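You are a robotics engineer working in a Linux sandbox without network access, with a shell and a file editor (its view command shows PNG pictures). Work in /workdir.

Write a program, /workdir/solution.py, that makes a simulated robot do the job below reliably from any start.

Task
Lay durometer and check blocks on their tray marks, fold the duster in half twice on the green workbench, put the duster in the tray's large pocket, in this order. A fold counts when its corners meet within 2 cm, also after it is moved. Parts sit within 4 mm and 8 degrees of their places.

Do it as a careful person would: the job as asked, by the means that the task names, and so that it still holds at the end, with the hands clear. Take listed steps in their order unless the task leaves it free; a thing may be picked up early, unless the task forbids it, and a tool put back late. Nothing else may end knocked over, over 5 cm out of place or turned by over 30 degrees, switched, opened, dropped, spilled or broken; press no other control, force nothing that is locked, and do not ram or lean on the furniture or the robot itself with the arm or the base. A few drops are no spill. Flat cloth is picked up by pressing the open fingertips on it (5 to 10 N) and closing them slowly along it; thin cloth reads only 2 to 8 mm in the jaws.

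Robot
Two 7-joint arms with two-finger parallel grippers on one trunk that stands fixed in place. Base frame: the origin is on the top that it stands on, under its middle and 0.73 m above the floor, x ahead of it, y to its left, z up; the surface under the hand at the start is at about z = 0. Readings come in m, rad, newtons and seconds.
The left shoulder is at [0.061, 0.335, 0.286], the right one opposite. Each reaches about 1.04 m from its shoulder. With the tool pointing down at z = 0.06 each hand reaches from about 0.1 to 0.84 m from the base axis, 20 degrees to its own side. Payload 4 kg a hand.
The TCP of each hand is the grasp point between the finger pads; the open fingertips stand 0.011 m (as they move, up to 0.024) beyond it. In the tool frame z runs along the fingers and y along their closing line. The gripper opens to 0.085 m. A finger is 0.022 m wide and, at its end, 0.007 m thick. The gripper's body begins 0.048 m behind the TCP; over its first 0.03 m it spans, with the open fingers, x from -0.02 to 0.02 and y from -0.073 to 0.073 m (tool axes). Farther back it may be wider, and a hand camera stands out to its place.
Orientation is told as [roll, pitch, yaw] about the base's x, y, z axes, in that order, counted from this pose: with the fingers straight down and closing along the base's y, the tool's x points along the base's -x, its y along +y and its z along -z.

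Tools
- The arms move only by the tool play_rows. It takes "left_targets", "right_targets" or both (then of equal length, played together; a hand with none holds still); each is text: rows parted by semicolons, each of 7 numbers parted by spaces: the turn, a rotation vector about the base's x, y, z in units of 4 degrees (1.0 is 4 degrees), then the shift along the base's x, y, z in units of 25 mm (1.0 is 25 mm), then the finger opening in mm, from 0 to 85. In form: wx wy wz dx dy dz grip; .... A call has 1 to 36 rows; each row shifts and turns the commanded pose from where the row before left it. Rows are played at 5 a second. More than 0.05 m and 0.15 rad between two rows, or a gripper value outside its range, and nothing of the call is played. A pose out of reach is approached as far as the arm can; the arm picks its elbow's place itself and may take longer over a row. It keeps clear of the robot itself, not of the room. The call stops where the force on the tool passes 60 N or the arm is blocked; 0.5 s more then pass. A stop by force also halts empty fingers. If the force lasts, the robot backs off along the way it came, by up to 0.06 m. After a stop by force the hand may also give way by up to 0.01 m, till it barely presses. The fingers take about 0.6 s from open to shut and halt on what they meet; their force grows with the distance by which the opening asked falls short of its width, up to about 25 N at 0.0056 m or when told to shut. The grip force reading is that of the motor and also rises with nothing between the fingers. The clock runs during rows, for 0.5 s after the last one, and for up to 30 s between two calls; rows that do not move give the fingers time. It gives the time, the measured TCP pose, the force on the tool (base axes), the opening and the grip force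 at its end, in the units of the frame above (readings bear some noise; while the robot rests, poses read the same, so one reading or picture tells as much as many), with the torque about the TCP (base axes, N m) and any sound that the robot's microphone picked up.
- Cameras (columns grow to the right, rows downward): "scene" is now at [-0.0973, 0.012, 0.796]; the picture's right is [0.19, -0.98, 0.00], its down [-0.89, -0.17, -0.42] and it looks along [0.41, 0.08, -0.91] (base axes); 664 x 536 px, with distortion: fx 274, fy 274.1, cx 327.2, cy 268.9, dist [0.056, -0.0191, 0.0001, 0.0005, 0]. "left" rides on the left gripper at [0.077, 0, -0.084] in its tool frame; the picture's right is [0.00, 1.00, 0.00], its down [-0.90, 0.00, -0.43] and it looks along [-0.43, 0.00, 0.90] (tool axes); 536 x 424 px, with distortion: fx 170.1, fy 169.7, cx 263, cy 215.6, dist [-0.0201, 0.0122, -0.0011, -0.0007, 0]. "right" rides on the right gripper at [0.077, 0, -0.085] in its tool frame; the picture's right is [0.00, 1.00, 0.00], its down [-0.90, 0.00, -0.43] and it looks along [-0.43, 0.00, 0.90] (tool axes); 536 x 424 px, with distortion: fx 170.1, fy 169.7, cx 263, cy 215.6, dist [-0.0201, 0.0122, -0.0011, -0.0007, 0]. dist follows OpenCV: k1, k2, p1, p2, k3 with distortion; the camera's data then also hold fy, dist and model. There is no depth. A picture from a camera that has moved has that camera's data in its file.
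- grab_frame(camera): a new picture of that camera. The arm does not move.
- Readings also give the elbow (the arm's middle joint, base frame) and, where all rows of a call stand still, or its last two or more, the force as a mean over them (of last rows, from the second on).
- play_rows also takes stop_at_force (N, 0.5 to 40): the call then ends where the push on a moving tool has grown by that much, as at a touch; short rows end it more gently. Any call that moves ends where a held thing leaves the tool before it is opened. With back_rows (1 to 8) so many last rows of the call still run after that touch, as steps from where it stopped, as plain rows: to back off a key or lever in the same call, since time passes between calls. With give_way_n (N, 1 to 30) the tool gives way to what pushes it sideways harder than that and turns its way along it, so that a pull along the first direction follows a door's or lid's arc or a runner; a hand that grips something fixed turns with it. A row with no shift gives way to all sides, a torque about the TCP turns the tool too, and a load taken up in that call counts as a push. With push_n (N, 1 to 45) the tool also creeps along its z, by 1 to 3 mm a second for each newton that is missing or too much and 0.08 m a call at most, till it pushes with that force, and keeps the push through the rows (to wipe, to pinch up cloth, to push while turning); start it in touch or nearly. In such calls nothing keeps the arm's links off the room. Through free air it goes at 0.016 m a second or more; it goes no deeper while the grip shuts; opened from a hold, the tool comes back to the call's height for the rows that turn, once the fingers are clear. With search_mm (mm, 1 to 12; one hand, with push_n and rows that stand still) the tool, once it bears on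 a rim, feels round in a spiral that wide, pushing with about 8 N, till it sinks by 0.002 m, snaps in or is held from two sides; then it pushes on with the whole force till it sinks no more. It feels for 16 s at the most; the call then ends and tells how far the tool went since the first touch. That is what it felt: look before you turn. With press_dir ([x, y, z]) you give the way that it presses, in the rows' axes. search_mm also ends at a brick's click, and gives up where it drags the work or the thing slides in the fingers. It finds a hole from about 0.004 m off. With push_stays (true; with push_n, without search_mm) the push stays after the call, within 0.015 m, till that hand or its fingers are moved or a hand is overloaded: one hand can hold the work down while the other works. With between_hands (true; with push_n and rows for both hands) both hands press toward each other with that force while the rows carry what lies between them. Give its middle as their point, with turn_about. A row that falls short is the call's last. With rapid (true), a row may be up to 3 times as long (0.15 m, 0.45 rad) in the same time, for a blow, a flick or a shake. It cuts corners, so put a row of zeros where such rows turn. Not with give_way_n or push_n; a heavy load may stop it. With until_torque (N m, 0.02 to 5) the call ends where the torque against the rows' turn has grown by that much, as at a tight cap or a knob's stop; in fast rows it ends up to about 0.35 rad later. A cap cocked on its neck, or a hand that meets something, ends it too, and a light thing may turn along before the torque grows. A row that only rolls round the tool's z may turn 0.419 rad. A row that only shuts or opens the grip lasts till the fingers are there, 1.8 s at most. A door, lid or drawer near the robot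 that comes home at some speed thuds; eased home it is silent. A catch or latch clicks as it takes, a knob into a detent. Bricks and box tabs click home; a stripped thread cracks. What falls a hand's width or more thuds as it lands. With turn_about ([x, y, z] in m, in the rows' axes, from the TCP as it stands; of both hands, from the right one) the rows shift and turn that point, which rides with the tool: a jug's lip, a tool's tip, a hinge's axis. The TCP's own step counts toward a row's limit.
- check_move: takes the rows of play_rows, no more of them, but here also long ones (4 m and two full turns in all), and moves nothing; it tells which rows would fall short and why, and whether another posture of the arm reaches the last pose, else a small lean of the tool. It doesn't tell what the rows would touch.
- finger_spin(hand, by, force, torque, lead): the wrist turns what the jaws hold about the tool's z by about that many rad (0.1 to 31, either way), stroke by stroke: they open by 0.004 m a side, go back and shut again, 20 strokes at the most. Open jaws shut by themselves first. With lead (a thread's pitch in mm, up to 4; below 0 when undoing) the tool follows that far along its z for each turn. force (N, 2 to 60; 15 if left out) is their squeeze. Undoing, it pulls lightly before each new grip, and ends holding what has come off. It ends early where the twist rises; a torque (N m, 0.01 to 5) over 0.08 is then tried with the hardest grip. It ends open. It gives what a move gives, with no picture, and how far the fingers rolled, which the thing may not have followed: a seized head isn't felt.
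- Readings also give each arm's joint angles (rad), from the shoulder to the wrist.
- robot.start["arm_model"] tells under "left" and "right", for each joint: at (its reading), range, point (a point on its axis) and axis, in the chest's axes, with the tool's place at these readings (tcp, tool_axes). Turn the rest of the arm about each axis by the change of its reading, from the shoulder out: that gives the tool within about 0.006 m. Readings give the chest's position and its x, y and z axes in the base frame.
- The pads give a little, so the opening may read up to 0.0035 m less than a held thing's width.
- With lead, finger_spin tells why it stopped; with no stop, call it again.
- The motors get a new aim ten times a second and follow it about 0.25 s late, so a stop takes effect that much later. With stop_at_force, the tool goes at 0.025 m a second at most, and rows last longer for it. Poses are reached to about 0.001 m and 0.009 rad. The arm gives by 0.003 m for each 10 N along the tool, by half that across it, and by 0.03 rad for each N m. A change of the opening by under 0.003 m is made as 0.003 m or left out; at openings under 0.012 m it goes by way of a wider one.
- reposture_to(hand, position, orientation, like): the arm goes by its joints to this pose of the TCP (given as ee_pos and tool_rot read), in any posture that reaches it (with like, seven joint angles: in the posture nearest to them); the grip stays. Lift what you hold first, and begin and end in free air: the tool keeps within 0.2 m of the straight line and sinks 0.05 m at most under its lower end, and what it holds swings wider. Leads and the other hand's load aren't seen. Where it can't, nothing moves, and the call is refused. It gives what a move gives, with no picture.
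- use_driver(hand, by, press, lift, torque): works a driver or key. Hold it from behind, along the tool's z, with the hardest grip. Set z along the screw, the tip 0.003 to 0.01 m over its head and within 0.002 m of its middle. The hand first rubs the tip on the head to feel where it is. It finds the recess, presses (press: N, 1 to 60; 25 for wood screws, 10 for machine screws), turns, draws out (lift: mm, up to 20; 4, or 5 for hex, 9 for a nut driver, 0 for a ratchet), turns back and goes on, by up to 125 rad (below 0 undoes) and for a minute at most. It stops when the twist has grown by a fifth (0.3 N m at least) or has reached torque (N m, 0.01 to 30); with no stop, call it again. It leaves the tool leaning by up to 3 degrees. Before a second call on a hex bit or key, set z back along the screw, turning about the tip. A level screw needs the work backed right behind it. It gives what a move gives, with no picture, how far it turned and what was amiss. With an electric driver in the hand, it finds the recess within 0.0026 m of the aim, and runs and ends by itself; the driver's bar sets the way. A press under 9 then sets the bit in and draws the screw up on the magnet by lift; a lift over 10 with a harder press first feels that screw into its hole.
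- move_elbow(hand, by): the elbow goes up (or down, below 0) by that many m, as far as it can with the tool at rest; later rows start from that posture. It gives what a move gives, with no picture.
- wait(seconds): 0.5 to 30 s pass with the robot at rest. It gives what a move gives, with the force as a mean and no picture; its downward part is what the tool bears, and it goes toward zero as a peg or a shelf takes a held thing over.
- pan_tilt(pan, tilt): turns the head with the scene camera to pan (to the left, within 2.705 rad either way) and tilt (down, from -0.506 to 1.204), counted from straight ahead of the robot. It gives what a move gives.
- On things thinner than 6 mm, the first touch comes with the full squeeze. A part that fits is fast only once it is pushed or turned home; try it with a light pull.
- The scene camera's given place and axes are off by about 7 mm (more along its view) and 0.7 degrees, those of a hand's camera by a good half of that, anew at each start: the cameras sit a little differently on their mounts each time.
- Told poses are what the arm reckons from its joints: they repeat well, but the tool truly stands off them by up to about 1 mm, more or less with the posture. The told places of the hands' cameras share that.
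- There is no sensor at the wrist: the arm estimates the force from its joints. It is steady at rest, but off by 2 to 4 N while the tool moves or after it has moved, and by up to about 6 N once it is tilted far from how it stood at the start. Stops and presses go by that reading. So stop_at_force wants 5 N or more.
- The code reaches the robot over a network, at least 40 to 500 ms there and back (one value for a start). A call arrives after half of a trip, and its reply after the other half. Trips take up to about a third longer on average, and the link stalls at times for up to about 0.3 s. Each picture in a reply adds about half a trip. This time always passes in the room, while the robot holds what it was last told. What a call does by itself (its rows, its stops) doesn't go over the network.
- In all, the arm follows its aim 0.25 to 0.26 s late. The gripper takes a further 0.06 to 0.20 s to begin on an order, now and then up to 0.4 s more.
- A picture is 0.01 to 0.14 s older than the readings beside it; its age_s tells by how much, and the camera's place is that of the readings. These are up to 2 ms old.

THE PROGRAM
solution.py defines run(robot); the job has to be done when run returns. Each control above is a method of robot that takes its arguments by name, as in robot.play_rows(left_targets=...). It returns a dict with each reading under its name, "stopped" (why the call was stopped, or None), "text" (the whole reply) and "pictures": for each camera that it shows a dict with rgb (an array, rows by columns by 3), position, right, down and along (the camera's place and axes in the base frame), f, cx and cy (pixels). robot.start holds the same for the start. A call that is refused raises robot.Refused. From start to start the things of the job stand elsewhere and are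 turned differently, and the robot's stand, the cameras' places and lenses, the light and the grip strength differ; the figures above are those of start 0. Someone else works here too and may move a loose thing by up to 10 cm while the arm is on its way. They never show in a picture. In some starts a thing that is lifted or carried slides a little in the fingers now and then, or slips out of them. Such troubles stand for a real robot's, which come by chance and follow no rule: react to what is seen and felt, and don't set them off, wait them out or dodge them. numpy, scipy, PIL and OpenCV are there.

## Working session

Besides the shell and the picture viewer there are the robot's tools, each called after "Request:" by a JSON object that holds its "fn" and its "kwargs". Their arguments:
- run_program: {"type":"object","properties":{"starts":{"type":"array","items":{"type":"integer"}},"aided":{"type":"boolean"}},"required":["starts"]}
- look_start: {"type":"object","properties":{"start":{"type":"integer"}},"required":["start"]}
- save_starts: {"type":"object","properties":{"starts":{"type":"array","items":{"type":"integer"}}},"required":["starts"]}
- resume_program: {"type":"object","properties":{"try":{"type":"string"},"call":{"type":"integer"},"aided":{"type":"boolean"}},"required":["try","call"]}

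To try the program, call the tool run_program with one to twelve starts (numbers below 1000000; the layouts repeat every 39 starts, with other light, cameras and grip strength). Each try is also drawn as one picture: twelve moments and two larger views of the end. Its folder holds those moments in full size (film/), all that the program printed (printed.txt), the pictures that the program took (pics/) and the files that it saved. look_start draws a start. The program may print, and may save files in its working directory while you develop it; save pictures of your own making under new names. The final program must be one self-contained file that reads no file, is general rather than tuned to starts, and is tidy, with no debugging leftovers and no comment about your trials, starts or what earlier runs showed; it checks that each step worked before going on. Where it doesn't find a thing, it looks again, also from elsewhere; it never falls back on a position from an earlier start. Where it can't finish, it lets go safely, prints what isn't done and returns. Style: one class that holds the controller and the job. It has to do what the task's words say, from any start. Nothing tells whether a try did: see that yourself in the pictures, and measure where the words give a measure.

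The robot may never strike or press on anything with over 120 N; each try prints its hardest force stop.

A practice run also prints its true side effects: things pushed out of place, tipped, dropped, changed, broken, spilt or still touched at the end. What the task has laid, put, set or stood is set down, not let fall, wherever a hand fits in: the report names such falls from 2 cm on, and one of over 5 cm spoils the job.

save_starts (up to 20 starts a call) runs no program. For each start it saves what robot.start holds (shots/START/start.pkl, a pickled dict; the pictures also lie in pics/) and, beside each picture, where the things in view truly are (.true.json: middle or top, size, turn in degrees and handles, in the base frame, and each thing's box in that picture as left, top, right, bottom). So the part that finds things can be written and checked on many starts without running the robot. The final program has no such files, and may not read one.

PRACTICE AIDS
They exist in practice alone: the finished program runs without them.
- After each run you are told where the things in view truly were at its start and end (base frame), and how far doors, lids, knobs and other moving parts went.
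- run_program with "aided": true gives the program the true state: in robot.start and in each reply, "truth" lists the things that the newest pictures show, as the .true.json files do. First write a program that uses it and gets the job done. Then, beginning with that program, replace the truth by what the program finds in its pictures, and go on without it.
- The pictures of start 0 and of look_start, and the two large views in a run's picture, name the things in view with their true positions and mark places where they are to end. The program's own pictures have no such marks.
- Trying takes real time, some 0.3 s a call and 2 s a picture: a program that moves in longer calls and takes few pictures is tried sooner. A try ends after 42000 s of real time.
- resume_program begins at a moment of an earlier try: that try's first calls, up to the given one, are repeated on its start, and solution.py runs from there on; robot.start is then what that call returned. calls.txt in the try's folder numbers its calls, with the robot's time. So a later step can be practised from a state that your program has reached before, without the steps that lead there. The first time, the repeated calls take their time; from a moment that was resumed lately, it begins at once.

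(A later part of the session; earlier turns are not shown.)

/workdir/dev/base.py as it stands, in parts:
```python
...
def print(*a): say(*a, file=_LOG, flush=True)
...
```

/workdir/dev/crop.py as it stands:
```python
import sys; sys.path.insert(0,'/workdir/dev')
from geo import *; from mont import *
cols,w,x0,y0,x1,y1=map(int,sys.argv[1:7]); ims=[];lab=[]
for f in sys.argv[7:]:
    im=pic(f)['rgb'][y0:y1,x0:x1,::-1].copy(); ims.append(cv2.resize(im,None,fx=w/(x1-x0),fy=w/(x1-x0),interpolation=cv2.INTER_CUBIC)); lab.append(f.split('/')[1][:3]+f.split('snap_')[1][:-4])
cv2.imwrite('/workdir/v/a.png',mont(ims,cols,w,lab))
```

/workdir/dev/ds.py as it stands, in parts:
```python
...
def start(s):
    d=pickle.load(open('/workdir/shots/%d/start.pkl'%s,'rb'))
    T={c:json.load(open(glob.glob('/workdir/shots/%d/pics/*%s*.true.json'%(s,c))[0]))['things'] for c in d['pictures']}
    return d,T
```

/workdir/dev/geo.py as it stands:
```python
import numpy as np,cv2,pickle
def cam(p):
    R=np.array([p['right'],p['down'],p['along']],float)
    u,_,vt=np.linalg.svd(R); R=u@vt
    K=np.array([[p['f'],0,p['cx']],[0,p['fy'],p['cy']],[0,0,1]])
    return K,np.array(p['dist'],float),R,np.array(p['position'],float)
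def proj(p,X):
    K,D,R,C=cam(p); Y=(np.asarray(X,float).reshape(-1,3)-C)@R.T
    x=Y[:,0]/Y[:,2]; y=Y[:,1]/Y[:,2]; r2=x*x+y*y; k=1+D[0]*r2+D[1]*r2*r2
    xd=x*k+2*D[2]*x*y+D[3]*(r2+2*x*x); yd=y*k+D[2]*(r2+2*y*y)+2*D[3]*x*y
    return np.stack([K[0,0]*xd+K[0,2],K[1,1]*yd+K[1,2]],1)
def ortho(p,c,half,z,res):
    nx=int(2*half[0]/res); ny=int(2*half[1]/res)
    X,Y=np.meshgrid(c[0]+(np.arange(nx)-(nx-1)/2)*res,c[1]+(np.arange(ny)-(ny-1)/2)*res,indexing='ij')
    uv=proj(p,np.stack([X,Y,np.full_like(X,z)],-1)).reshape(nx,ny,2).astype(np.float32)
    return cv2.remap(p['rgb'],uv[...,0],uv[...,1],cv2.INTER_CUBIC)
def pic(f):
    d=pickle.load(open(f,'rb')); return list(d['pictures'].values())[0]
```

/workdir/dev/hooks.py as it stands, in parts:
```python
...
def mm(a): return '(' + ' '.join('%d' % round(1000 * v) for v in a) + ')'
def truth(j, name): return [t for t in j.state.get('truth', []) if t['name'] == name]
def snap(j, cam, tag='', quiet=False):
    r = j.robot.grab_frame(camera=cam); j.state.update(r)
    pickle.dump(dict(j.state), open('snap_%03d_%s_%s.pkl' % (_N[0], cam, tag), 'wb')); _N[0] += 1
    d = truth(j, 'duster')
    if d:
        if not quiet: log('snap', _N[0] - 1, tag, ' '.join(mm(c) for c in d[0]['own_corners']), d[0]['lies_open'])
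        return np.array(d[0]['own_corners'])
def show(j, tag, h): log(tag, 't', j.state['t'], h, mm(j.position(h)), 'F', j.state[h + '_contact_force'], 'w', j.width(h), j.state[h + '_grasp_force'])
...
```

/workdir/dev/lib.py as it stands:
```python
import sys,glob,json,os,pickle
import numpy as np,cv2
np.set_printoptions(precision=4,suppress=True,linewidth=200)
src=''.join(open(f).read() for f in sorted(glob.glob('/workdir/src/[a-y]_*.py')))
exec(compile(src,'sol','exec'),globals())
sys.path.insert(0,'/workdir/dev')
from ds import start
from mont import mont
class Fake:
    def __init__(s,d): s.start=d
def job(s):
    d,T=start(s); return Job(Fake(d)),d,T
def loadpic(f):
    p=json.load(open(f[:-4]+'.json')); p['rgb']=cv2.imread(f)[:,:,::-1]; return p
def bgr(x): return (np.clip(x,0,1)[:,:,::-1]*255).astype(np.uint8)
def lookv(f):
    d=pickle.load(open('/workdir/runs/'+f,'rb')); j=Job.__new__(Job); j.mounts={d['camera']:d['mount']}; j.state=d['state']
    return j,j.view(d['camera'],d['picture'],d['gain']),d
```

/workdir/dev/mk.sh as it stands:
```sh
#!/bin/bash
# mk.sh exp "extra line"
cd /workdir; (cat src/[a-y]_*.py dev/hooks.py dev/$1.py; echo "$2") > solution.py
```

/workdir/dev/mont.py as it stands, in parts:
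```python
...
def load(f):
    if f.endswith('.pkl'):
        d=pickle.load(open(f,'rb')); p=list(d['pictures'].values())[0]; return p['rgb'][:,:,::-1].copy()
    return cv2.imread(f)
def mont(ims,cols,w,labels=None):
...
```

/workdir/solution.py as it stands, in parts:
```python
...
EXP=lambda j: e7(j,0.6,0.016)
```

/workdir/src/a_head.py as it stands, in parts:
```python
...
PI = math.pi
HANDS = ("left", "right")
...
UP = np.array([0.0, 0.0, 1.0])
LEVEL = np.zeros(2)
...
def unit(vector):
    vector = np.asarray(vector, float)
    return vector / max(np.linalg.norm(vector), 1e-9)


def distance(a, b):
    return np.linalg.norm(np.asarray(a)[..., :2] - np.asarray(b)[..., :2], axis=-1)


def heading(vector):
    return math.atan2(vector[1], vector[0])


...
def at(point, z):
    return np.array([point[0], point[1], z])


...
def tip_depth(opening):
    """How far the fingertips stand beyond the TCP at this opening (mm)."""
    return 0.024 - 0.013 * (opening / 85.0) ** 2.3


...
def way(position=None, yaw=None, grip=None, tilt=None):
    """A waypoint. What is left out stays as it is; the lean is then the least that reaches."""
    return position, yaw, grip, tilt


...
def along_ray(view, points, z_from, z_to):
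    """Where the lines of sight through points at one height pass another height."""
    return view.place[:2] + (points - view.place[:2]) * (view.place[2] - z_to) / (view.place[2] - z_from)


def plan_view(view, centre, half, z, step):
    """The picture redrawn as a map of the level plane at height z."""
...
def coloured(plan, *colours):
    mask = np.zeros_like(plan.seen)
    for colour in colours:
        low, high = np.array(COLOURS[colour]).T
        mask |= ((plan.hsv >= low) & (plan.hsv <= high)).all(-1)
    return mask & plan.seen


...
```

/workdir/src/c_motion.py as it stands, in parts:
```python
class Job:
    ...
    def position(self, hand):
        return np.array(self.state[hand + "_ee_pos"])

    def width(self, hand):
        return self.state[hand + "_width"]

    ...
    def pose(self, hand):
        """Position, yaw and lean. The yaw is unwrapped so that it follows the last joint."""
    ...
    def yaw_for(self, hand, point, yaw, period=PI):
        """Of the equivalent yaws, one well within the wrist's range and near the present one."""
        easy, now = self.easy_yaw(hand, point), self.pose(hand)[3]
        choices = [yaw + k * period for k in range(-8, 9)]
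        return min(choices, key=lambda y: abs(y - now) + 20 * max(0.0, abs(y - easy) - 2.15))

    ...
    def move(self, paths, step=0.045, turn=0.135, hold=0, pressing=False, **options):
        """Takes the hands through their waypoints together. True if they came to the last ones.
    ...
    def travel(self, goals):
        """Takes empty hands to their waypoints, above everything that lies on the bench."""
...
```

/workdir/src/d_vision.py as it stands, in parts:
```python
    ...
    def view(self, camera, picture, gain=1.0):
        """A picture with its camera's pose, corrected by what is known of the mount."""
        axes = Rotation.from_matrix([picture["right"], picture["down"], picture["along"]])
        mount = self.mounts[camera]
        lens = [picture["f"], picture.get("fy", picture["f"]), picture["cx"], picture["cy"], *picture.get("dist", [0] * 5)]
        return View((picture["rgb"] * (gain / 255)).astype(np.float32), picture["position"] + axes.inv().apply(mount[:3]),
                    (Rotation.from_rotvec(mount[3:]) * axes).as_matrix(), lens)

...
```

View /workdir/v/a.png

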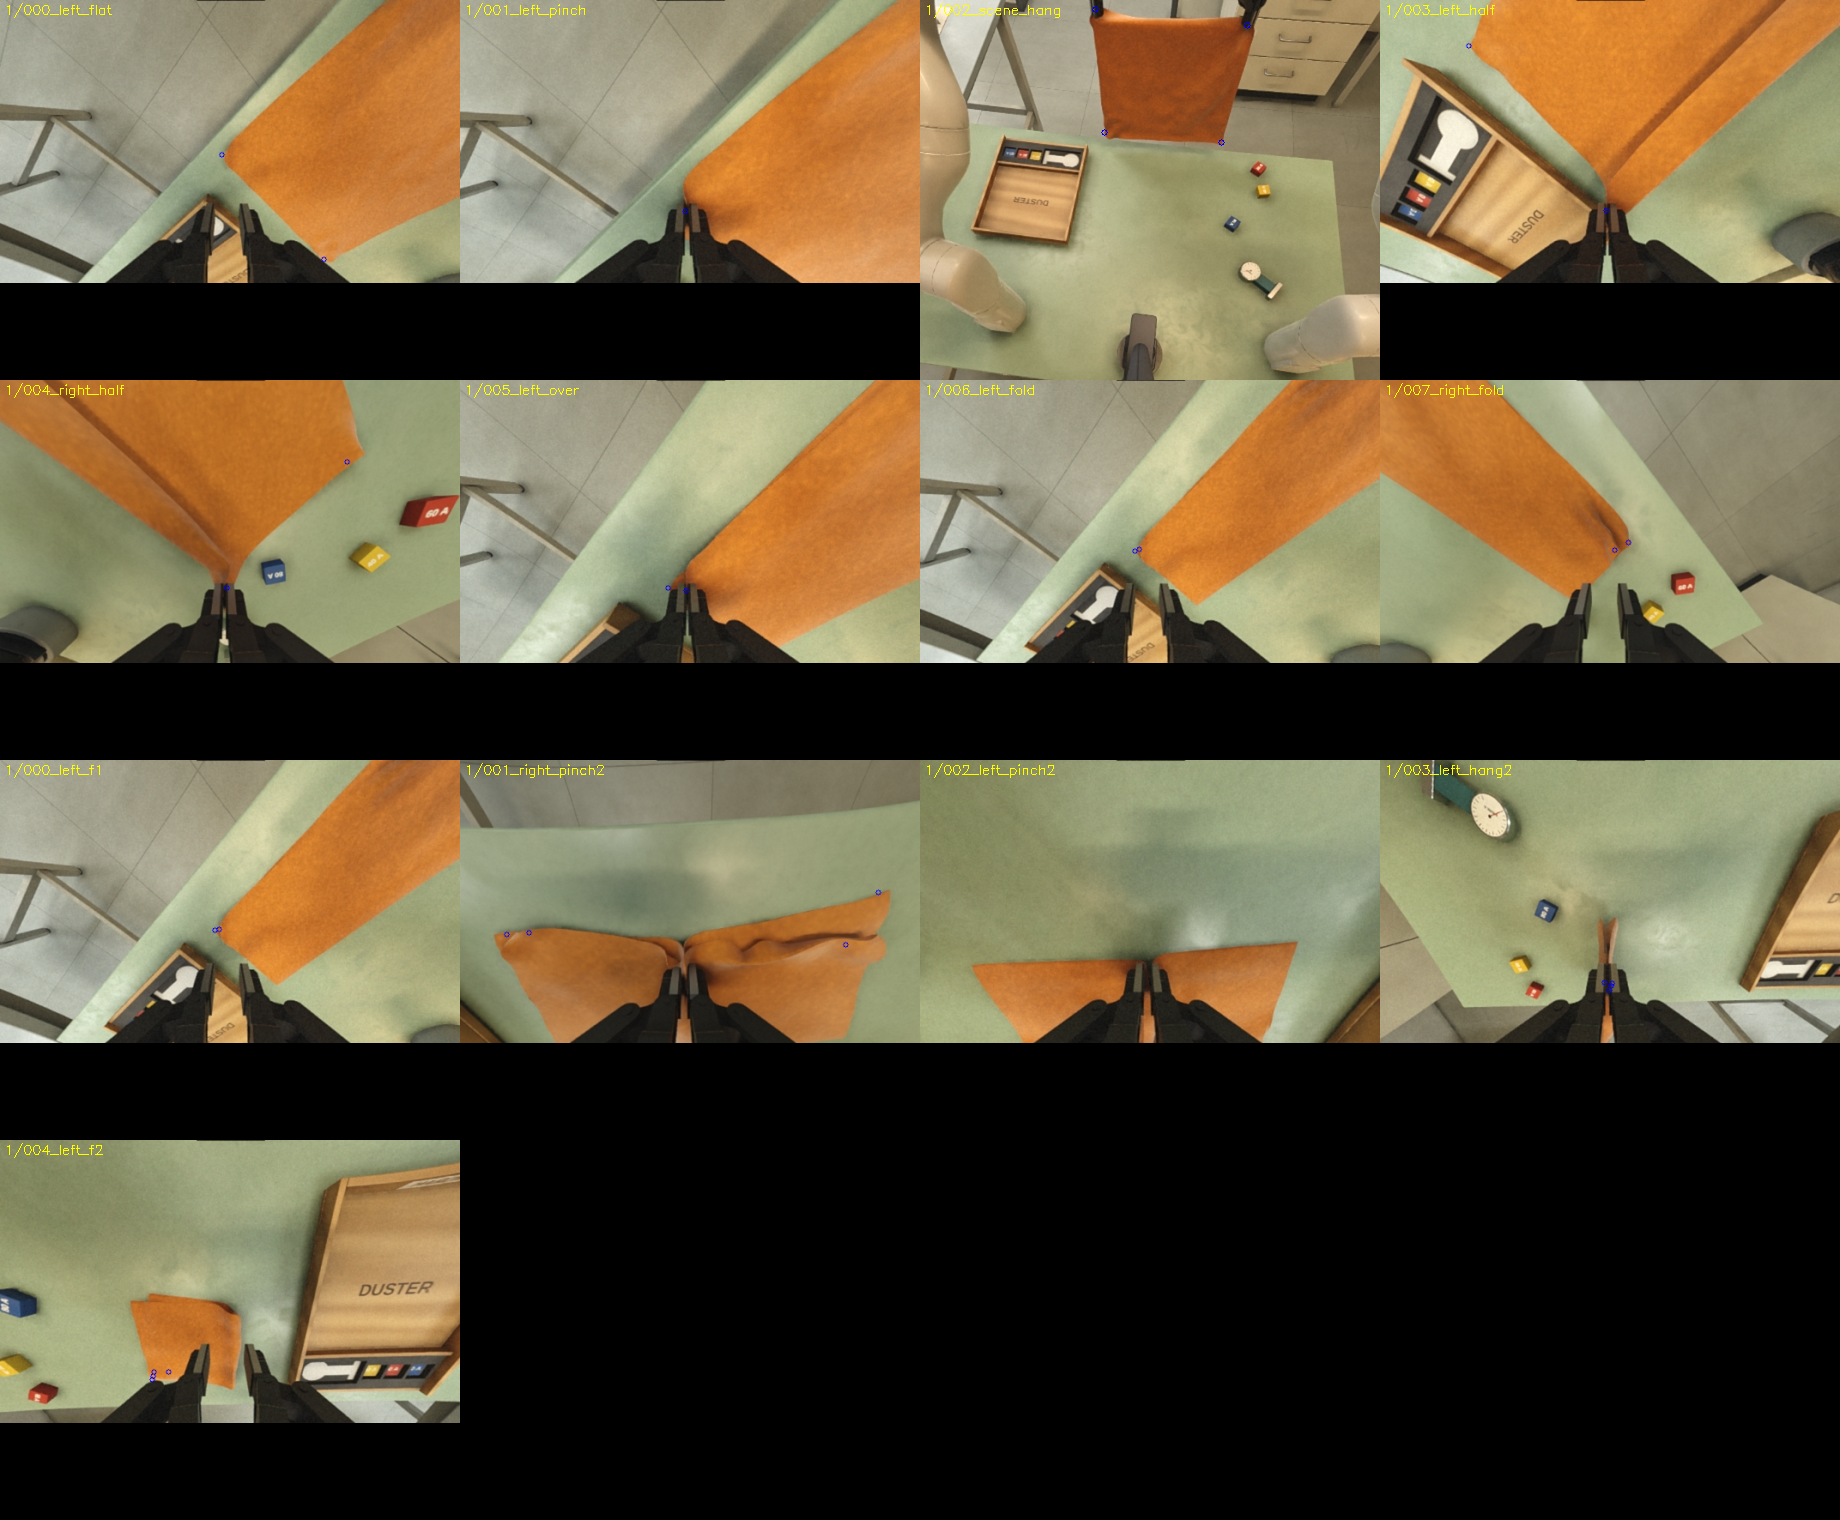

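```bash
cd /workdir && cat > dev/x5.py <<'EOF'
def tipz(j, h): return j.position(h)[2] - tip_depth(1000 * j.width(h))
def nip(j, spots, w, press=0.002, rows=8, anchored=True):
    """spots: hand -> (inner face of the staying finger, unit vector to the other finger, yaw)"""
    W = w if isinstance(w, dict) else {h: w for h in spots}
    def P(h, ww, z):
        a, u, y = spots[h]
        return way(at(a + u * (ww if anchored else W[h]) / 2000, tip_depth(ww) + z), y, ww, LEVEL)
    j.move({h: [P(h, W[h], 0.04), P(h, W[h], 0.008), P(h, W[h], -0.001)] for h in spots}, step=[0.045, 0.03, 0.005], hold=1)
    dz = {h: tipz(j, h) for h in spots}
    j.move({h: [P(h, ww, dz[h] - 0.001 - press) for ww in np.linspace(W[h], 14, rows + 1)] + [P(h, 0, dz[h] - 0.002)] for h in spots}, pressing=True, hold=2)
    for h in spots: show(j, 'shut dz %.1f' % (dz[h] * 1000), h)
    return dz
def unnip(j, spots, w, dz, press=0.002, rows=8, up=0.09):
    W = w if isinstance(w, dict) else {h: w for h in spots}
    def P(h, ww, z):
        a, u, y = spots[h]
        return way(at(a + u * ww / 2000, tip_depth(ww) + z), y, ww, LEVEL)
    j.move({h: [P(h, 0, 0.012), P(h, 0, dz[h] - 0.001 - press)] for h in spots}, step=[0.03, 0.005], hold=1)
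    for h in spots: show(j, 'down', h)
    j.move({h: [P(h, ww, dz[h] - 0.001 - press) for ww in np.linspace(14, W[h], rows + 1)] for h in spots}, pressing=True, hold=2)
    for h in spots: show(j, 'spread', h)
    j.move({h: [P(h, W[h], 0.01), P(h, W[h], up)] for h in spots}, pressing=True, step=[0.006, 0.045])
def sweep(j, ends, d, pts, **kw):
    return j.move({h: [way(at(ends[h] + np.array(d) * s, z + 0.024)) for s, z in pts] for h in ends}, **kw)
def letgo(j, hs, w=22, up=0.1):
    q = {h: j.position(h) for h in hs}
    j.move({h: [way(grip=w), way(q[h] + 0.003 * UP), way(q[h] + 0.015 * UP), way(q[h] + up * UP)] for h in hs}, step=0.03)
def gaps(C, pairs=((1, 0), (2, 0), (3, 0))): return ' '.join(mm(C[a] - C[b]) for a, b in pairs)
def worst(C): return 'max %d' % (1000 * max(np.linalg.norm(a - b) for a in C for b in C))
def sides(C): return mm([np.linalg.norm(C[k] - C[(k + 1) % 4]) for k in range(4)])
def top(j): return truth(j, 'duster')[0]['top_z']
F1P = [(1, 2), (0, 3)]
def a1(j, s0, w):
    j.grip = {h: 0 for h in HANDS}
    j.move({h: way(j.position(h) + 0.006 * UP) for h in HANDS}); letgo(j, HANDS, up=0.06)
    C = snap(j, 'left', 'flat'); print('flat', sides(C))
    B = {'left': unit([1, -1]), 'right': unit([1, 1])}; I = {'left': 2, 'right': 3}
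    sp = {h: (C[I[h], :2] + B[h] * (s0[h] + w / 1000), -B[h], j.yaw_for(h, C[I[h]], heading(B[h]) + PI / 2)) for h in HANDS}
    j.travel({h: way(at(sp[h][0], 0.08), sp[h][2], w) for h in HANDS})
    dz = nip(j, sp, w)
    C = snap(j, 'left', 'nip'); snap(j, 'right', 'nip'); print('nip', [mm(C[I[h]] - at(j.position(h), 0)) for h in HANDS], [j.width(h) for h in HANDS], top(j))
    ends = {h: sp[h][0] for h in HANDS}
    sweep(j, ends, (1, 0), [(0.01, 0.05), (0.06, 0.15)], step=0.03, hold=2)
    C = snap(j, 'left', 'up'); snap(j, 'right', 'up'); print('up', [mm(C[I[h]] - j.position(h)) for h in HANDS], [j.width(h) for h in HANDS])
    sweep(j, ends, (1, 0), [(0.01, 0.05), (-0.005, 0.015)], step=0.03)
    unnip(j, sp, w + 10, dz)
    C = snap(j, 'left', 'un'); snap(j, 'right', 'un'); print('un', sides(C), [mm(C[I[h]]) for h in HANDS], [mm([distance(C[I[h]], sp[h][0])]) for h in HANDS], top(j))
def run(robot):
    j = Job(robot); j.grip = {h: 1000 * j.width(h) for h in HANDS}
    EXP(j)
EOF
dev/mk.sh x5 "EXP=lambda j: a1(j, {'left':0.006,'right':0.016}, 47)"
```

```text
(no output)
```

Request:
{"fn": "resume_program", "kwargs": {"try": "008_start1", "call": 18, "aided": true}}

```text
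start 1: the program ran to its end; ended at 68 s after 17 calls; force stops 0; side effects: none; picture: runs/039_start1/film.png
truly, at the start (base frame, m): dial durometer middle [0.224, -0.268, 0.012], turned -125.0 degrees; check block middle [0.483, -0.281, 0.01], turned 13.0 degrees; check block middle [0.556, -0.268, 0.01], turned -35.0 degrees; check block middle [0.372, -0.202, 0.01], turned 148.0 degrees; duster middle [0.405, -0.043, 0.018], its own corners [[0.502, -0.046, 0.021], [0.406, 0.041, 0.001], [0.3, 0.073, 0.001], [0.411, -0.181, 0.001]], 36% lying open; green workbench top [0.27, 0.083, 0.0], turned 90.0 degrees; tray's large pocket top [0.367, 0.345, 0.008], turned 90.0 degrees; wooden kit tray middle [0.41, 0.345, 0.015], turned 90.0 degrees
truly, at the end (base frame, m): dial durometer middle [0.224, -0.268, 0.012], turned -125.0 degrees; check block middle [0.483, -0.281, 0.01], turned 13.0 degrees; check block middle [0.372, -0.202, 0.01], turned 148.0 degrees; duster middle [0.41, -0.002, 0.002], its own corners [[0.562, -0.169, 0.001], [0.573, 0.151, 0.001], [0.253, 0.171, 0.001], [0.261, -0.162, 0.001]], 93% lying open; green workbench top [0.27, 0.083, 0.0], turned 90.0 degrees; tray's large pocket top [0.367, 0.345, 0.008], turned 90.0 degrees; wooden kit tray middle [0.41, 0.345, 0.015], turned 90.0 degrees
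flat (320 323 330 312)
nip ['(-4 6 0)', '(-9 -13 0)'] [0.0019, 0.0019] 0.021
up ['(-12 5 -32)', '(-6 -8 -41)'] [0.0019, 0.0019]
un (320 321 333 301) ['(253 171 1)', '(261 -162 1)'] ['(67)', '(62)'] 0.015
```

```bash
cd /workdir && cat runs/039_start1/log.txt | cut -c1-200; python3 dev/crop.py 3 600 130 90 400 330 runs/039_start1/snap_00[1-6]*.pkl
```

```text
snap 0 flat (574 -160 1) (590 160 1) (267 165 1) (262 -165 1) 0.97
shut dz 2.0 t 58.2 left (305 127 26) F [-3.1, -0.8, 2.9] w 0.0019 29.5
shut dz 1.9 t 58.2 right (307 -120 25) F [-1.4, -1.7, 3.0] w 0.0019 29.7
snap 1 nip (578 -159 3) (585 161 1) (301 133 0) (298 -133 0) 0.91
snap 2 nip (578 -159 3) (585 161 1) (301 133 0) (298 -133 0) 0.91
snap 3 up (578 -157 1) (570 158 1) (352 133 141) (361 -129 132) 0.7
snap 4 up (578 -157 1) (570 158 1) (352 133 141) (361 -129 132) 0.69
down t 64.3 left (306 127 25) F [-3.2, -1.0, 10.4] w 0.0019 29.1
down t 64.3 right (307 -120 26) F [0.5, -0.6, 10.4] w 0.0019 29.5
spread t 67.1 left (286 146 20) F [-2.9, -1.6, 7.4] w 0.0583 1.9
spread t 67.1 right (288 -139 21) F [2.2, 2.5, 10.4] w 0.0555 3.1
  SHORT t 68.2 stopped in row 4 (right hand): the held thing left the tool; the commanded pose is now the measured one []
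    left miss [ 0.     0.    -0.042 -0.001  0.001 -0.005] aim [0.284 0.148 0.109 0.785 0.    0.   ] [0.229, 0.508, -0.595, 2.328, 0.663, 0.466, 0.988]
    right miss [ 0.001 -0.    -0.043  0.001  0.001 -0.001] aim [ 0.286 -0.141  0.109  5.498  0.     0.   ] [0.051, 0.623, -0.88, 2.302, 0.902, 0.609, 0.726]
snap 5 un (562 -169 1) (573 151 1) (253 171 1) (261 -162 1) 0.93
snap 6 un (562 -169 1) (573 151 1) (253 171 1) (261 -162 1) 0.93
```

View /workdir/v/a.png

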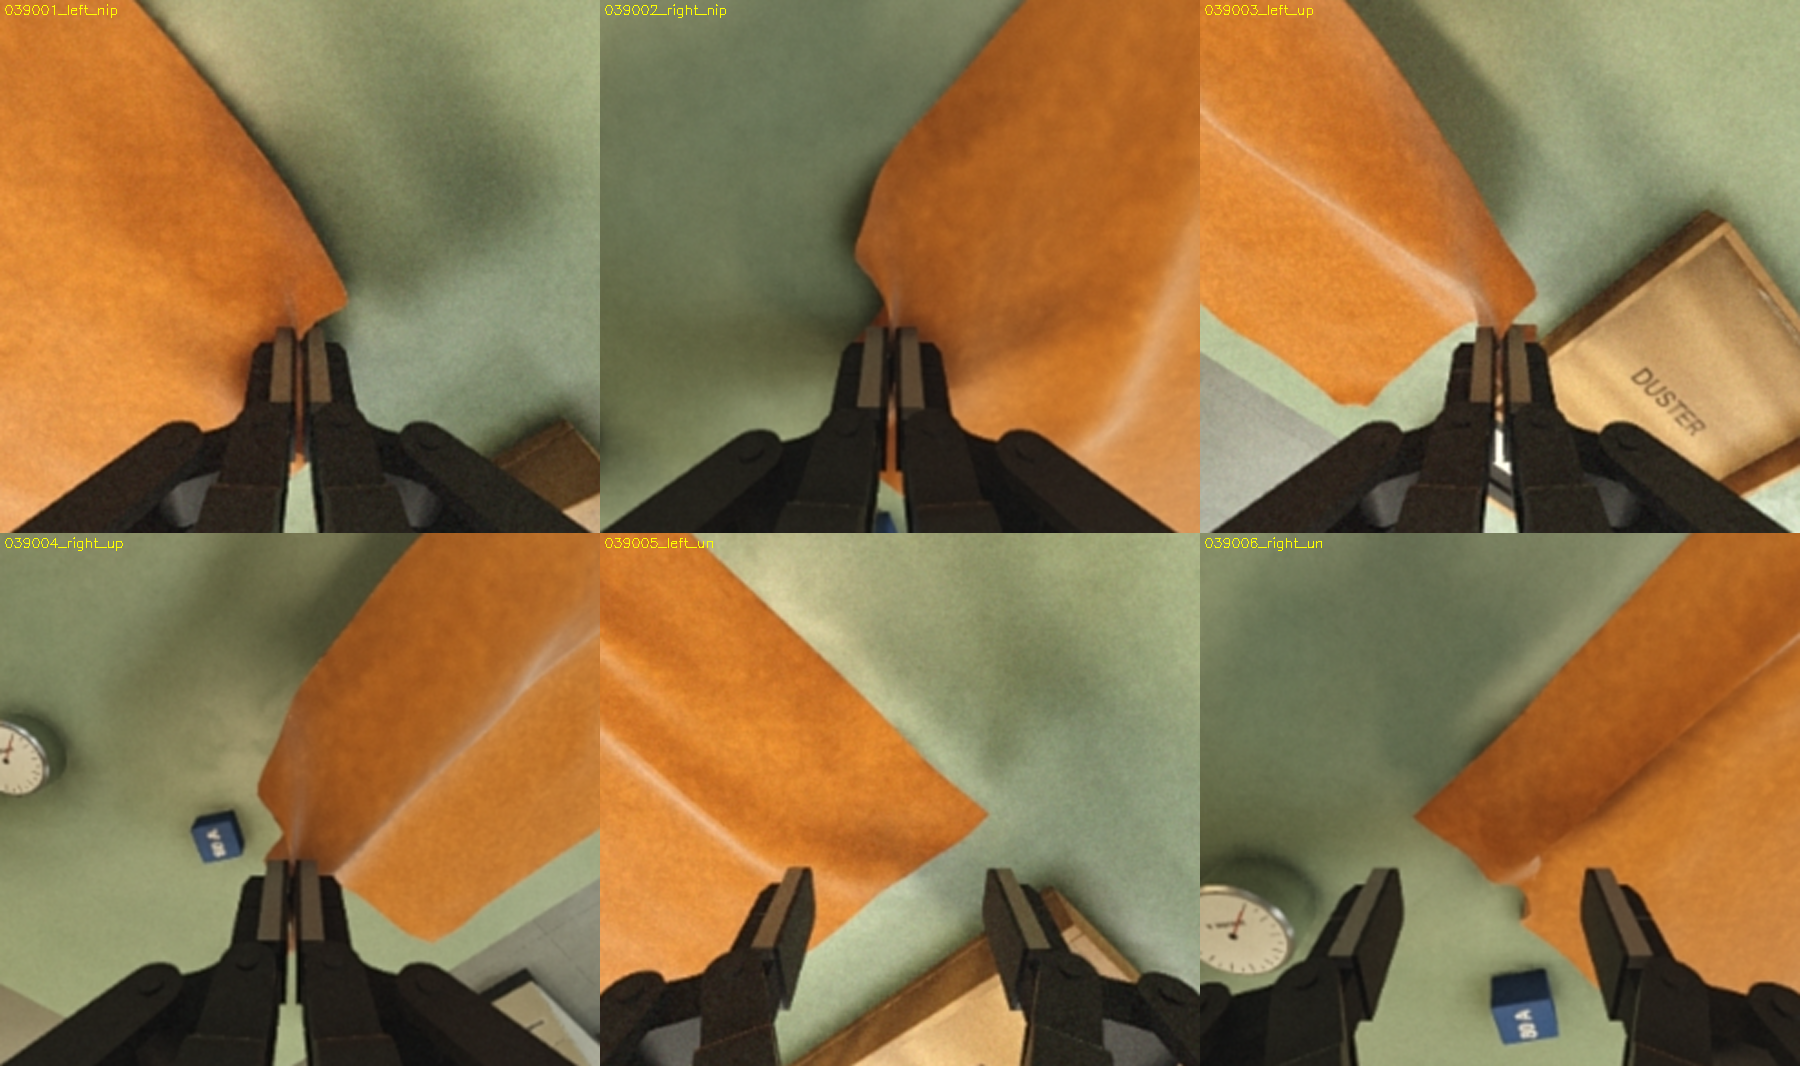

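```bash
cd /workdir
cat dev/e3.py; ls runs/006_start1 runs/007_start1 runs/008_start1; cut -c1-170 runs/006_start1/log.txt runs/006_start1/printed.txt 2>/dev/null | head -40
```

```text
def run(robot):
    b = Base(robot); b.last['truth'] = robot.start['truth']
    xc, yc = b.truth('green workbench')[0]['top'][:2]
    du = b.truth('duster')[0]
    key = {405: 0, 397: 1, 305: 2, 378: 3, 365: 4, 393: 5, 364: 6, 311: 7}[round(du['centre'][0] * 1000)]
    w, inset, along = [(45, 0.022, 0), (60, 0.028, 0), (45, 0.015, 1), (60, 0.02, 1)][key % 4]
    print('params', key, w, inset, along)
    yw = yc - 0.09
    C, m = np.array(du['own_corners']), np.array(du['centre'])
    idx = {'left': 2, 'right': 3}; todo = list(HANDS)
    for att in range(3):
        spec = {}
        for h in todo:
            u = unit((m - C[idx[h]])[:2]); spec[h] = (C[idx[h]][:2] + (inset + 0.007 * att) * u, ang(u) + (0 if along else PI / 2))
        for h in todo: pinch(b, {h: spec[h]}, w)
        b.move({h: (b.pos(h) + [0, 0, 0.04], None, None) for h in todo})
        todo = [h for h in HANDS if not held(b, h)]; print('missed', todo)
        if not todo: break
        C, m = corners(b, 'miss')
    if todo: return
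    X = xc + 0.29
    b.move({'left': ([X - 0.1, yw + 0.11, 0.38], b.yaw_for('left', [X, yw], PI), None), 'right': ([X - 0.1, yw - 0.11, 0.38], b.yaw_for('right', [X, yw], PI), None)}, hold=2)
    for h in HANDS: b.show('up', h)
    C, m = corners(b, 'up')
    b.move({'left': ([X - 0.1, yw + 0.135, 0.38], None, None), 'right': ([X - 0.1, yw - 0.135, 0.38], None, None)}, step=0.01, hold=2)
    for h in HANDS: b.show('wide', h)
    b.move({'left': ([X, yw + 0.135, 0.34], None, None), 'right': ([X, yw - 0.135, 0.34], None, None)}, step=0.03, hold=2)
    C, m = corners(b, 'wide')
    arc(b, {'left': (X, yw + 0.135), 'right': (X, yw - 0.135)}, np.array([-1, 0]), 0.29)
    release(b, HANDS, up=0.15)
    C, m = corners(b, 'laid')
    print('sides', [np.linalg.norm(C[i] - C[i - 1]).round(3) for i in range(4)])
    u = unit((C[0] + C[1] - C[2] - C[3])[:2]); v = unit((C[2] - C[3])[:2])
    w, a, c, d = [(45, 0.012, 0.014, 0), (45, 0.025, 0.014, 0), (45, 0.016, 0.016, 1), (60, 0.02, 0.02, 2)][(key + key // 4) % 4]
    print('fold params', w, a, c, d)
    s = {'left': -1, 'right': 1}
    spec = {h: (C[idx[h]][:2] + a * u + s[h] * c * v, ang([u, u - s[h] * v, u + s[h] * v][d])) for h in HANDS}
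    try: pinch(b, spec, w, above=0.06)
    except robot.Refused as e:
        print('refused', e)
        for h in HANDS: b.grip[h] = w; pinch(b, {h: spec[h]}, w, above=0.04)
    C2, m = corners(b, 'pinched', 'left')
    goal = {'left': C[1][:2] - a * u - c * v, 'right': C[0][:2] - a * u + c * v}
    b.move({h: [(P(spec[h][0] + (goal[h] - spec[h][0]) * (1 - math.cos(t)) / 2, 0.03 + 0.11 * math.sin(t) + 0.004 * t), None, None) for t in np.linspace(0.26, PI, 12)] for h in HANDS})
    for h in HANDS: b.show('folded', h)
    C2, m = corners(b, 'folded', 'left')
    release(b, HANDS, up=0.15)
    C2, m = corners(b, 'released', 'left'); b.snap('scene', 'released')
    print('gaps', (C2[2] - C2[1]).round(3), (C2[3] - C2[0]).round(3))
runs/006_start1:
calls.txt
film
film.png
pics
printed.txt
snap_000_scene_up.pkl
snap_001_scene_wide.pkl
snap_002_scene_laid.pkl
snap_003_left_pinched.pkl
snap_004_left_folded.pkl
snap_005_left_released.pkl
snap_006_scene_released.pkl
solution.py

runs/007_start1:
calls.txt
film
film.png
log.txt
pics
printed.txt
snap_000_scene_begin.pkl
snap_001_left_pinched.pkl
snap_002_right_pinched.pkl
snap_003_scene_up.pkl
snap_004_left_up.pkl
snap_005_left_down.pkl
snap_006_scene_laid.pkl
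snap_007_left_laid.pkl
solution.py

runs/008_start1:
calls.txt
film
film.png
log.txt
pics
printed.txt
snap_000_scene_begin.pkl
snap_001_scene_up.pkl
snap_002_scene_down.pkl
snap_003_left_laid.pkl
snap_004_right_edge.pkl
snap_005_right_after.pkl
snap_006_right_edge.pkl
snap_007_right_after.pkl
snap_008_right_edge.pkl
snap_009_right_after.pkl
snap_010_right_edge.pkl
snap_011_right_after.pkl
snap_012_right_edge.pkl
snap_013_right_after.pkl
snap_014_right_edge.pkl
snap_015_right_after.pkl
solution.py
params 0 45 0.022 0
  pinch t 8.2 real 53 left [0.3156, 0.0566, 0.0257] F [-3.8, -3.2, 7.1] w 0.0015 29.8
  pinch t 18.7 real 187 right [0.4092, -0.1584, 0.0252] F [-1.0, -0.1, 6.9] w 0.0019 5.0
missed []
up t 22.8 real 250 left [0.4603, 0.1031, 0.38] F [-2.6, -4.6, -4.0] w 0.0015 29.7
up t 22.8 real 250 right [0.4592, -0.1172, 0.3806] F [0.4, 0.7, -1.7] w 0.0019 4.7
  snap 0 scene up [[0.456, -0.145, 0.1], [0.498, 0.157, 0.113], [0.459, 0.106, 0.336], [0.436, -0.134, 0.339]] 0.18 0.37
wide t 24.5 real 271 left [0.46, 0.1284, 0.3805] F [-4.2, -5.7, -1.5] w 0.0015 29.7
wide t 24.5 real 271 right [0.4604, -0.1419, 0.3803] F [1.4, 1.2, -1.3] w 0.0019 5.0
  snap 1 scene wide [[0.55, -0.146, 0.057], [0.602, 0.156, 0.068], [0.562, 0.149, 0.3], [0.538, -0.154, 0.294]] 0.18 0.329
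  snap 2 scene laid [[0.454, -0.166, 0.001], [0.459, 0.161, 0.001], [0.256, 0.149, 0.001], [0.218, -0.152, 0.005]] 0.61 0.041
sides [np.float64(0.236), np.float64(0.327), np.float64(0.203), np.float64(0.303)]
fold params 45 0.012 0.014 0
  pinch t 42.8 real 487 left [0.2675, 0.1339, 0.0254] F [-1.9, -2.9, 7.1] w 0.0031 8.8
  pinch t 42.8 real 487 right [0.2323, -0.1377, 0.0252] F [2.4, -0.1, 6.8] w 0.0025 6.1
  snap 3 left pinched [[0.456, -0.162, 0.001], [0.447, 0.17, 0.001], [0.267, 0.148, 0.0], [0.232, -0.154, 0.001]] 0.62 0.042
folded t 45.9 real 534 left [0.4448, 0.1479, 0.04] F [-2.3, -4.8, -2.7] w 0.0028 7.8
folded t 45.9 real 534 right [0.4436, -0.1518, 0.0391] F [0.3, 1.2, 0.0] w 0.0025 6.0
  snap 4 left folded [[0.451, -0.157, 0.001], [0.461, 0.172, 0.001], [0.445, 0.153, 0.01], [0.443, -0.168, 0.015]] 0.37 0.053
  snap 5 left released [[0.451, -0.157, 0.001], [0.461, 0.172, 0.001], [0.44, 0.154, 0.003], [0.433, -0.166, 0.004]] 0.43 0.018
  snap 6 scene released [[0.451, -0.157, 0.001], [0.461, 0.172, 0.001], [0.44, 0.154, 0.003], [0.433, -0.166, 0.004]] 0.43 0.018
gaps [-0.021 -0.018  0.002] [-0.018 -0.009  0.003]
```

```bash
cd /workdir/dev && cat ds.py mont.py && cat > t_heap.py <<'EOF'
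from lib import *
ims=[];lab=[]
for s in range(39):
    j,d,T=job(s)
    du=[t for t in json.load(open('/workdir/shots/%d/pics/000_scene.true.json'%s))['things'] if t['name']=='duster'][0]
    C=np.array(du['own_corners']); c=np.array(du['centre'])
    best=None
    for cam in ('left','right','scene'):
        v=j.view(cam,d['pictures'][cam],j.gains[cam]); p=plan_view(v,c[:2],0.17,0.01,0.0015)
        sc=coloured(p,'orange').sum()*(1.0 if cam!='scene' else 0.85)
        if best is None or sc>best[0]: best=(sc,p,v,cam)
    _,p,v,cam=best
    im=bgr(p.rgb).copy()
    for k,q in enumerate(C):
        r=along_ray(v,q[:2],q[2],0.01); ij=((r-p.grid[0,0])/p.step).astype(int)
        cv2.circle(im,(int(ij[1]),int(ij[0])),3,(255,0,0) if q[2]<0.006 else (255,255,255),1); cv2.putText(im,str(k),(int(ij[1])+4,int(ij[0])),0,0.4,(255,0,0),1)
    ims.append(im); lab.append('%d %s %.2f'%(s,cam[0],du['lies_open']))
cv2.imwrite('/workdir/v/a.png',mont(ims,8,228,lab))
EOF
python3 t_heap.py
```

```text
import sys,json,glob,pickle,numpy as np,cv2
sys.path.insert(0,'/workdir/dev')
def start(s):
    d=pickle.load(open('/workdir/shots/%d/start.pkl'%s,'rb'))
    T={c:json.load(open(glob.glob('/workdir/shots/%d/pics/*%s*.true.json'%(s,c))[0]))['things'] for c in d['pictures']}
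    return d,T
import sys,cv2,numpy as np,pickle
def load(f):
    if f.endswith('.pkl'):
        d=pickle.load(open(f,'rb')); p=list(d['pictures'].values())[0]; return p['rgb'][:,:,::-1].copy()
    return cv2.imread(f)
def mont(ims,cols,w,labels=None):
    out=[]
    h=max(int(i.shape[0]*w/i.shape[1]) for i in ims)
    for k,i in enumerate(ims):
        j=cv2.resize(i,(w,int(i.shape[0]*w/i.shape[1])),interpolation=cv2.INTER_AREA if w<i.shape[1] else cv2.INTER_CUBIC)
        c=np.zeros((h,w,3),np.uint8); c[:j.shape[0]]=j
        if labels: cv2.putText(c,labels[k],(4,14),0,0.45,(0,255,255),1)
        out.append(c)
    while len(out)%cols: out.append(np.zeros_like(out[0]))
    return np.vstack([np.hstack(out[i:i+cols]) for i in range(0,len(out),cols)])
if __name__=='__main__':
    cols,w=int(sys.argv[1]),int(sys.argv[2]); fs=sys.argv[3:]
    cv2.imwrite('/workdir/v/a.png',mont([load(f) for f in fs],cols,w,[f.split('/')[-1][:-4] for f in fs]))
```

View /workdir/v/a.png

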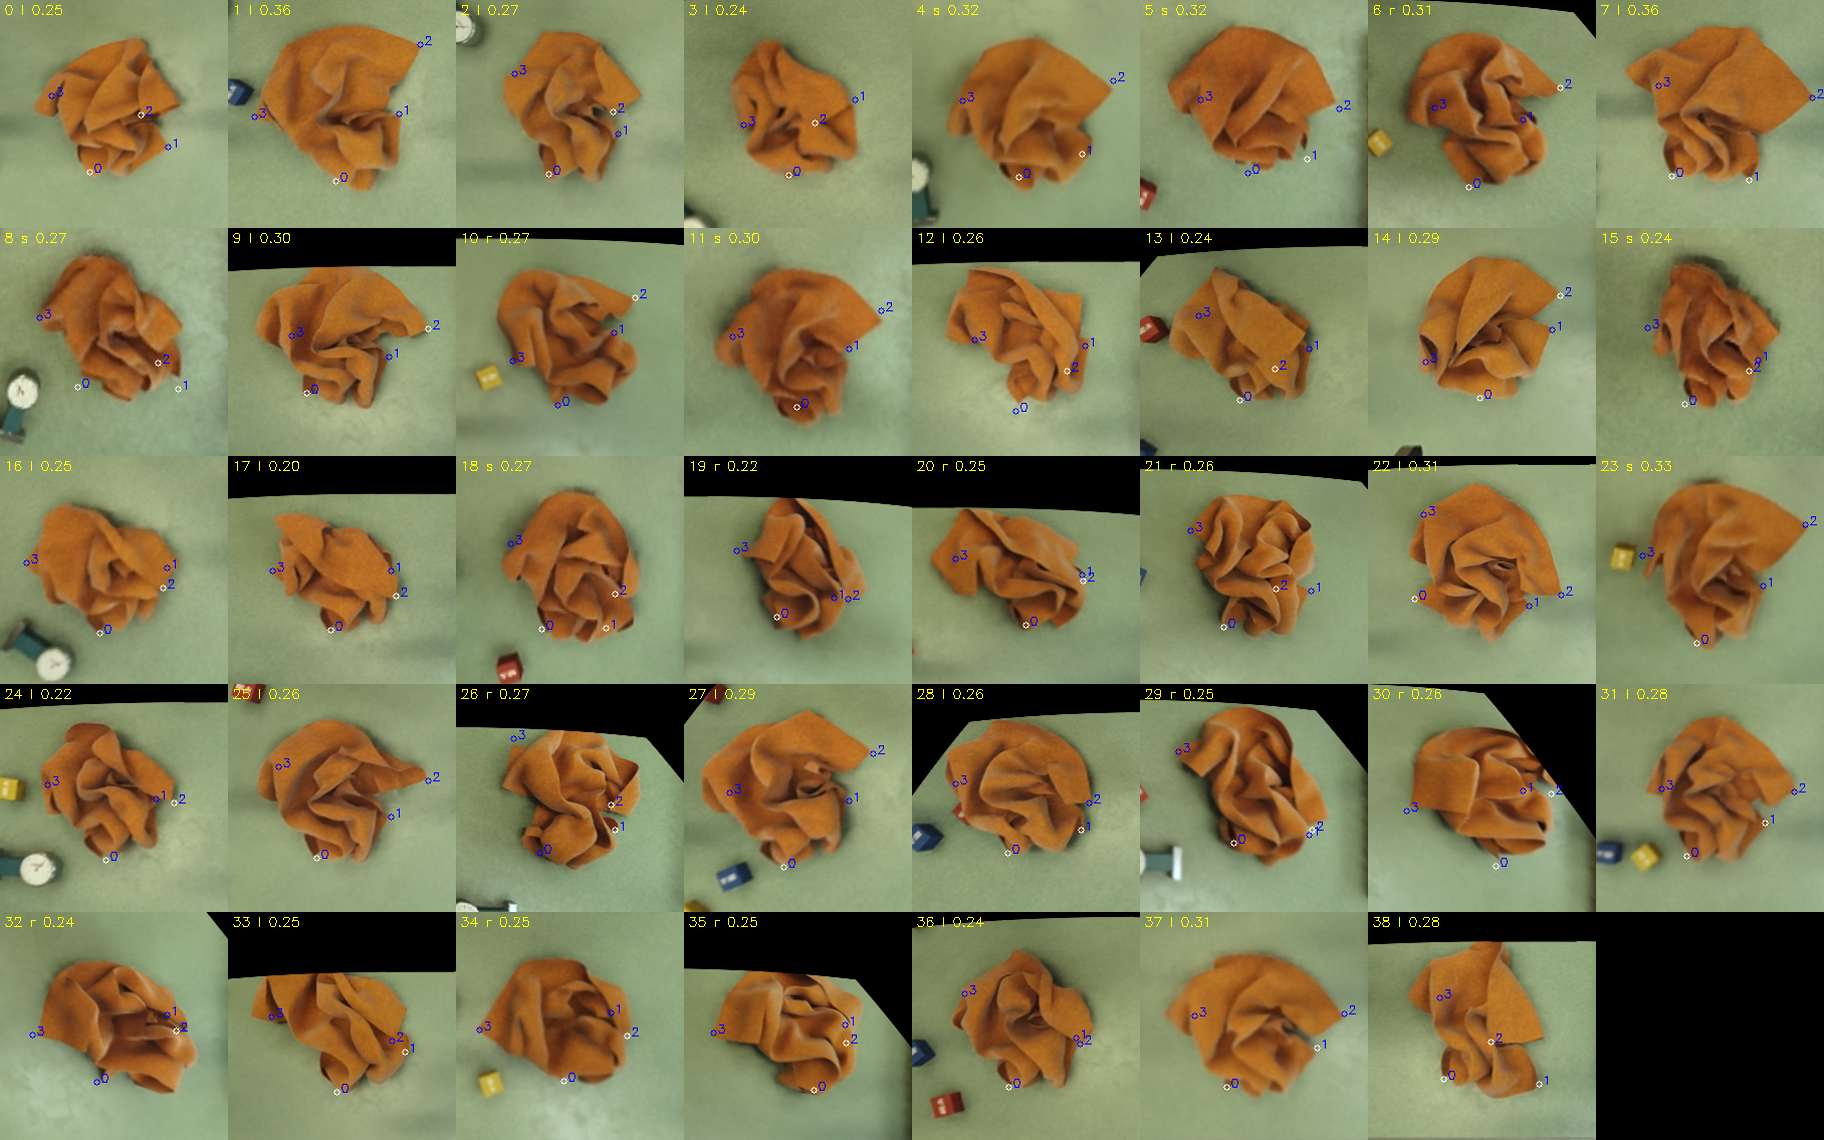

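```bash
cd /workdir && python3 - <<'EOF'
import json
from collections import Counter
L=[]
for s in range(39):
    T=json.load(open('shots/%d/pics/000_scene.true.json'%s))['things']
    b=[t for t in T if t['name']=='green workbench'][0]; L.append((b['top'][0],b['top'][1]))
print(sorted(Counter(L).items())); print({s:l for s,l in enumerate(L) if l[1]<0.03 or l[0]<0.2})
EOF
cat >> dev/x5.py <<'EOF'
def comb(j, spots, w1=85, press=0.001, rows=12, up=0.09, w0=14):
    def P(h, ww, z):
        a, u, y = spots[h]
        return way(at(a + u * ww / 2000, tip_depth(ww) + z), y, ww, LEVEL)
    j.move({h: [P(h, w0, 0.05), P(h, w0, 0.008), P(h, w0, -0.001)] for h in spots}, step=[0.045, 0.03, 0.005], hold=1)
    dz = {h: tipz(j, h) for h in spots}
    j.move({h: [P(h, ww, dz[h] - 0.001 - press) for ww in np.linspace(w0, w1, rows + 1)] for h in spots}, pressing=True, hold=2)
    for h in spots: show(j, 'combed dz %.1f' % (1000 * dz[h]), h)
    j.move({h: [P(h, w1, 0.01), P(h, w1, up)] for h in spots}, pressing=True, step=[0.006, 0.045])
def a2(j, s0, w):
    j.grip = {h: 0 for h in HANDS}
    j.move({h: way(j.position(h) + 0.006 * UP) for h in HANDS}); letgo(j, HANDS, up=0.06)
    C = snap(j, 'left', 'flat'); print('flat', sides(C))
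    B = {'left': unit([1, -1]), 'right': unit([1, 1])}; I = {'left': 2, 'right': 3}; K = {'left': 1, 'right': 0}
    sp = {h: (C[I[h], :2] + B[h] * (s0[h] + w[h] / 1000), -B[h], j.yaw_for(h, C[I[h]], heading(B[h]) + PI / 2)) for h in HANDS}
    j.travel({h: way(at(sp[h][0], 0.08), sp[h][2], w[h]) for h in HANDS})
    dz = nip(j, sp, w)
    C = snap(j, 'left', 'nip'); print('nip', [mm(C[I[h]] - at(j.position(h), 0)) for h in HANDS], [j.width(h) for h in HANDS], top(j))
    q = {h: j.position(h)[:2] for h in HANDS}; M = {h: B[h] * [-1, 1] for h in HANDS}; turn = {'left': -PI / 2, 'right': PI / 2}
    ins = {h: (s0[h] + w[h] / 1000) for h in HANDS}
    goal = {h: np.array([0.585, q[h][1]]) + M[h] * [ins[h], 0] for h in HANDS}
    def path(goal, ts): return {h: [way(at(q[h] + (goal[h] - q[h]) * t, z + 0.024), sp[h][2] - turn[h] * t) for t, z in ts] for h in HANDS}
    j.move(path(goal, [(0.05, 0.04), (0.25, 0.1), (0.5, 0.115), (0.7, 0.09)]), step=0.03)
    C = snap(j, 'left', 'mid'); snap(j, 'right', 'mid')
    goal = {h: C[K[h], :2] + M[h] * ins[h] for h in HANDS}
    j.move(path(goal, [(0.92, 0.03), (1, 0.007)]), step=0.03)
    letgo(j, HANDS, up=0.06)
    C = snap(j, 'left', 'f1'); snap(j, 'right', 'f1'); print('f1', gaps(C, F1P), top(j))
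    cs = {h: (C[K[h], :2] + M[h] * 0.1, -M[h], j.pose(h)[3]) for h in HANDS}
    comb(j, cs)
    C = snap(j, 'left', 'comb'); snap(j, 'right', 'comb'); print('comb', gaps(C, F1P), top(j), sides(C))
EOF
dev/mk.sh x5 "EXP=lambda j: a2(j, {'left':0.006,'right':-0.004}, {'left':42,'right':40})"
```

```text
[((0.17, -0.117), 1), ((0.17, -0.017), 1), ((0.17, 0.033), 1), ((0.17, 0.083), 2), ((0.17, 0.133), 2), ((0.22, -0.167), 1), ((0.22, -0.068), 2), ((0.22, -0.017), 2), ((0.22, 0.033), 6), ((0.22, 0.083), 2), ((0.22, 0.132), 3), ((0.22, 0.133), 5), ((0.27, -0.117), 1), ((0.27, 0.083), 9), ((0.27, 0.133), 1)]
{3: (0.27, -0.117), 4: (0.17, -0.017), 6: (0.22, -0.068), 8: (0.17, 0.133), 9: (0.17, 0.083), 10: (0.17, 0.133), 13: (0.17, -0.117), 15: (0.22, -0.068), 18: (0.22, -0.017), 24: (0.17, 0.033), 33: (0.17, 0.083), 36: (0.22, -0.167), 37: (0.22, -0.017)}
```

Request:
{"fn": "resume_program", "kwargs": {"try": "008_start1", "call": 18, "aided": true}}

```text
start 1: the program ran to its end; ended at 72 s after 19 calls; force stops 0; side effects: none; picture: runs/040_start1/film.png
truly, at the start (base frame, m): dial durometer middle [0.224, -0.268, 0.012], turned -125.0 degrees; check block middle [0.483, -0.281, 0.01], turned 13.0 degrees; check block middle [0.556, -0.268, 0.01], turned -35.0 degrees; check block middle [0.372, -0.202, 0.01], turned 148.0 degrees; duster middle [0.405, -0.043, 0.018], its own corners [[0.502, -0.046, 0.021], [0.406, 0.041, 0.001], [0.3, 0.073, 0.001], [0.411, -0.181, 0.001]], 36% lying open; green workbench top [0.27, 0.083, 0.0], turned 90.0 degrees; tray's large pocket top [0.367, 0.345, 0.008], turned 90.0 degrees; wooden kit tray middle [0.41, 0.345, 0.015], turned 90.0 degrees
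truly, at the end (base frame, m): dial durometer middle [0.224, -0.268, 0.012], turned -125.0 degrees; check block middle [0.483, -0.281, 0.01], turned 13.0 degrees; check block middle [0.556, -0.268, 0.01], turned -35.0 degrees; check block middle [0.372, -0.202, 0.01], turned 148.0 degrees; duster middle [0.526, -0.002, 0.002], its own corners [[0.59, -0.158, 0.001], [0.608, 0.163, 0.001], [0.586, 0.167, 0.007], [0.581, -0.155, 0.013]], 50% lying open; green workbench top [0.27, 0.083, 0.0], turned 90.0 degrees; tray's large pocket top [0.367, 0.345, 0.008], turned 90.0 degrees; wooden kit tray middle [0.41, 0.345, 0.015], turned 90.0 degrees
flat (319 323 330 312)
nip ['(-3 5 0)', '(0 0 2)'] [0.0012, 0.0015] 0.016
f1 (37 7 -15) (22 -16 -13) 0.018
comb (22 -4 -6) (9 -3 -12) 0.017 (322 23 322 15)
```

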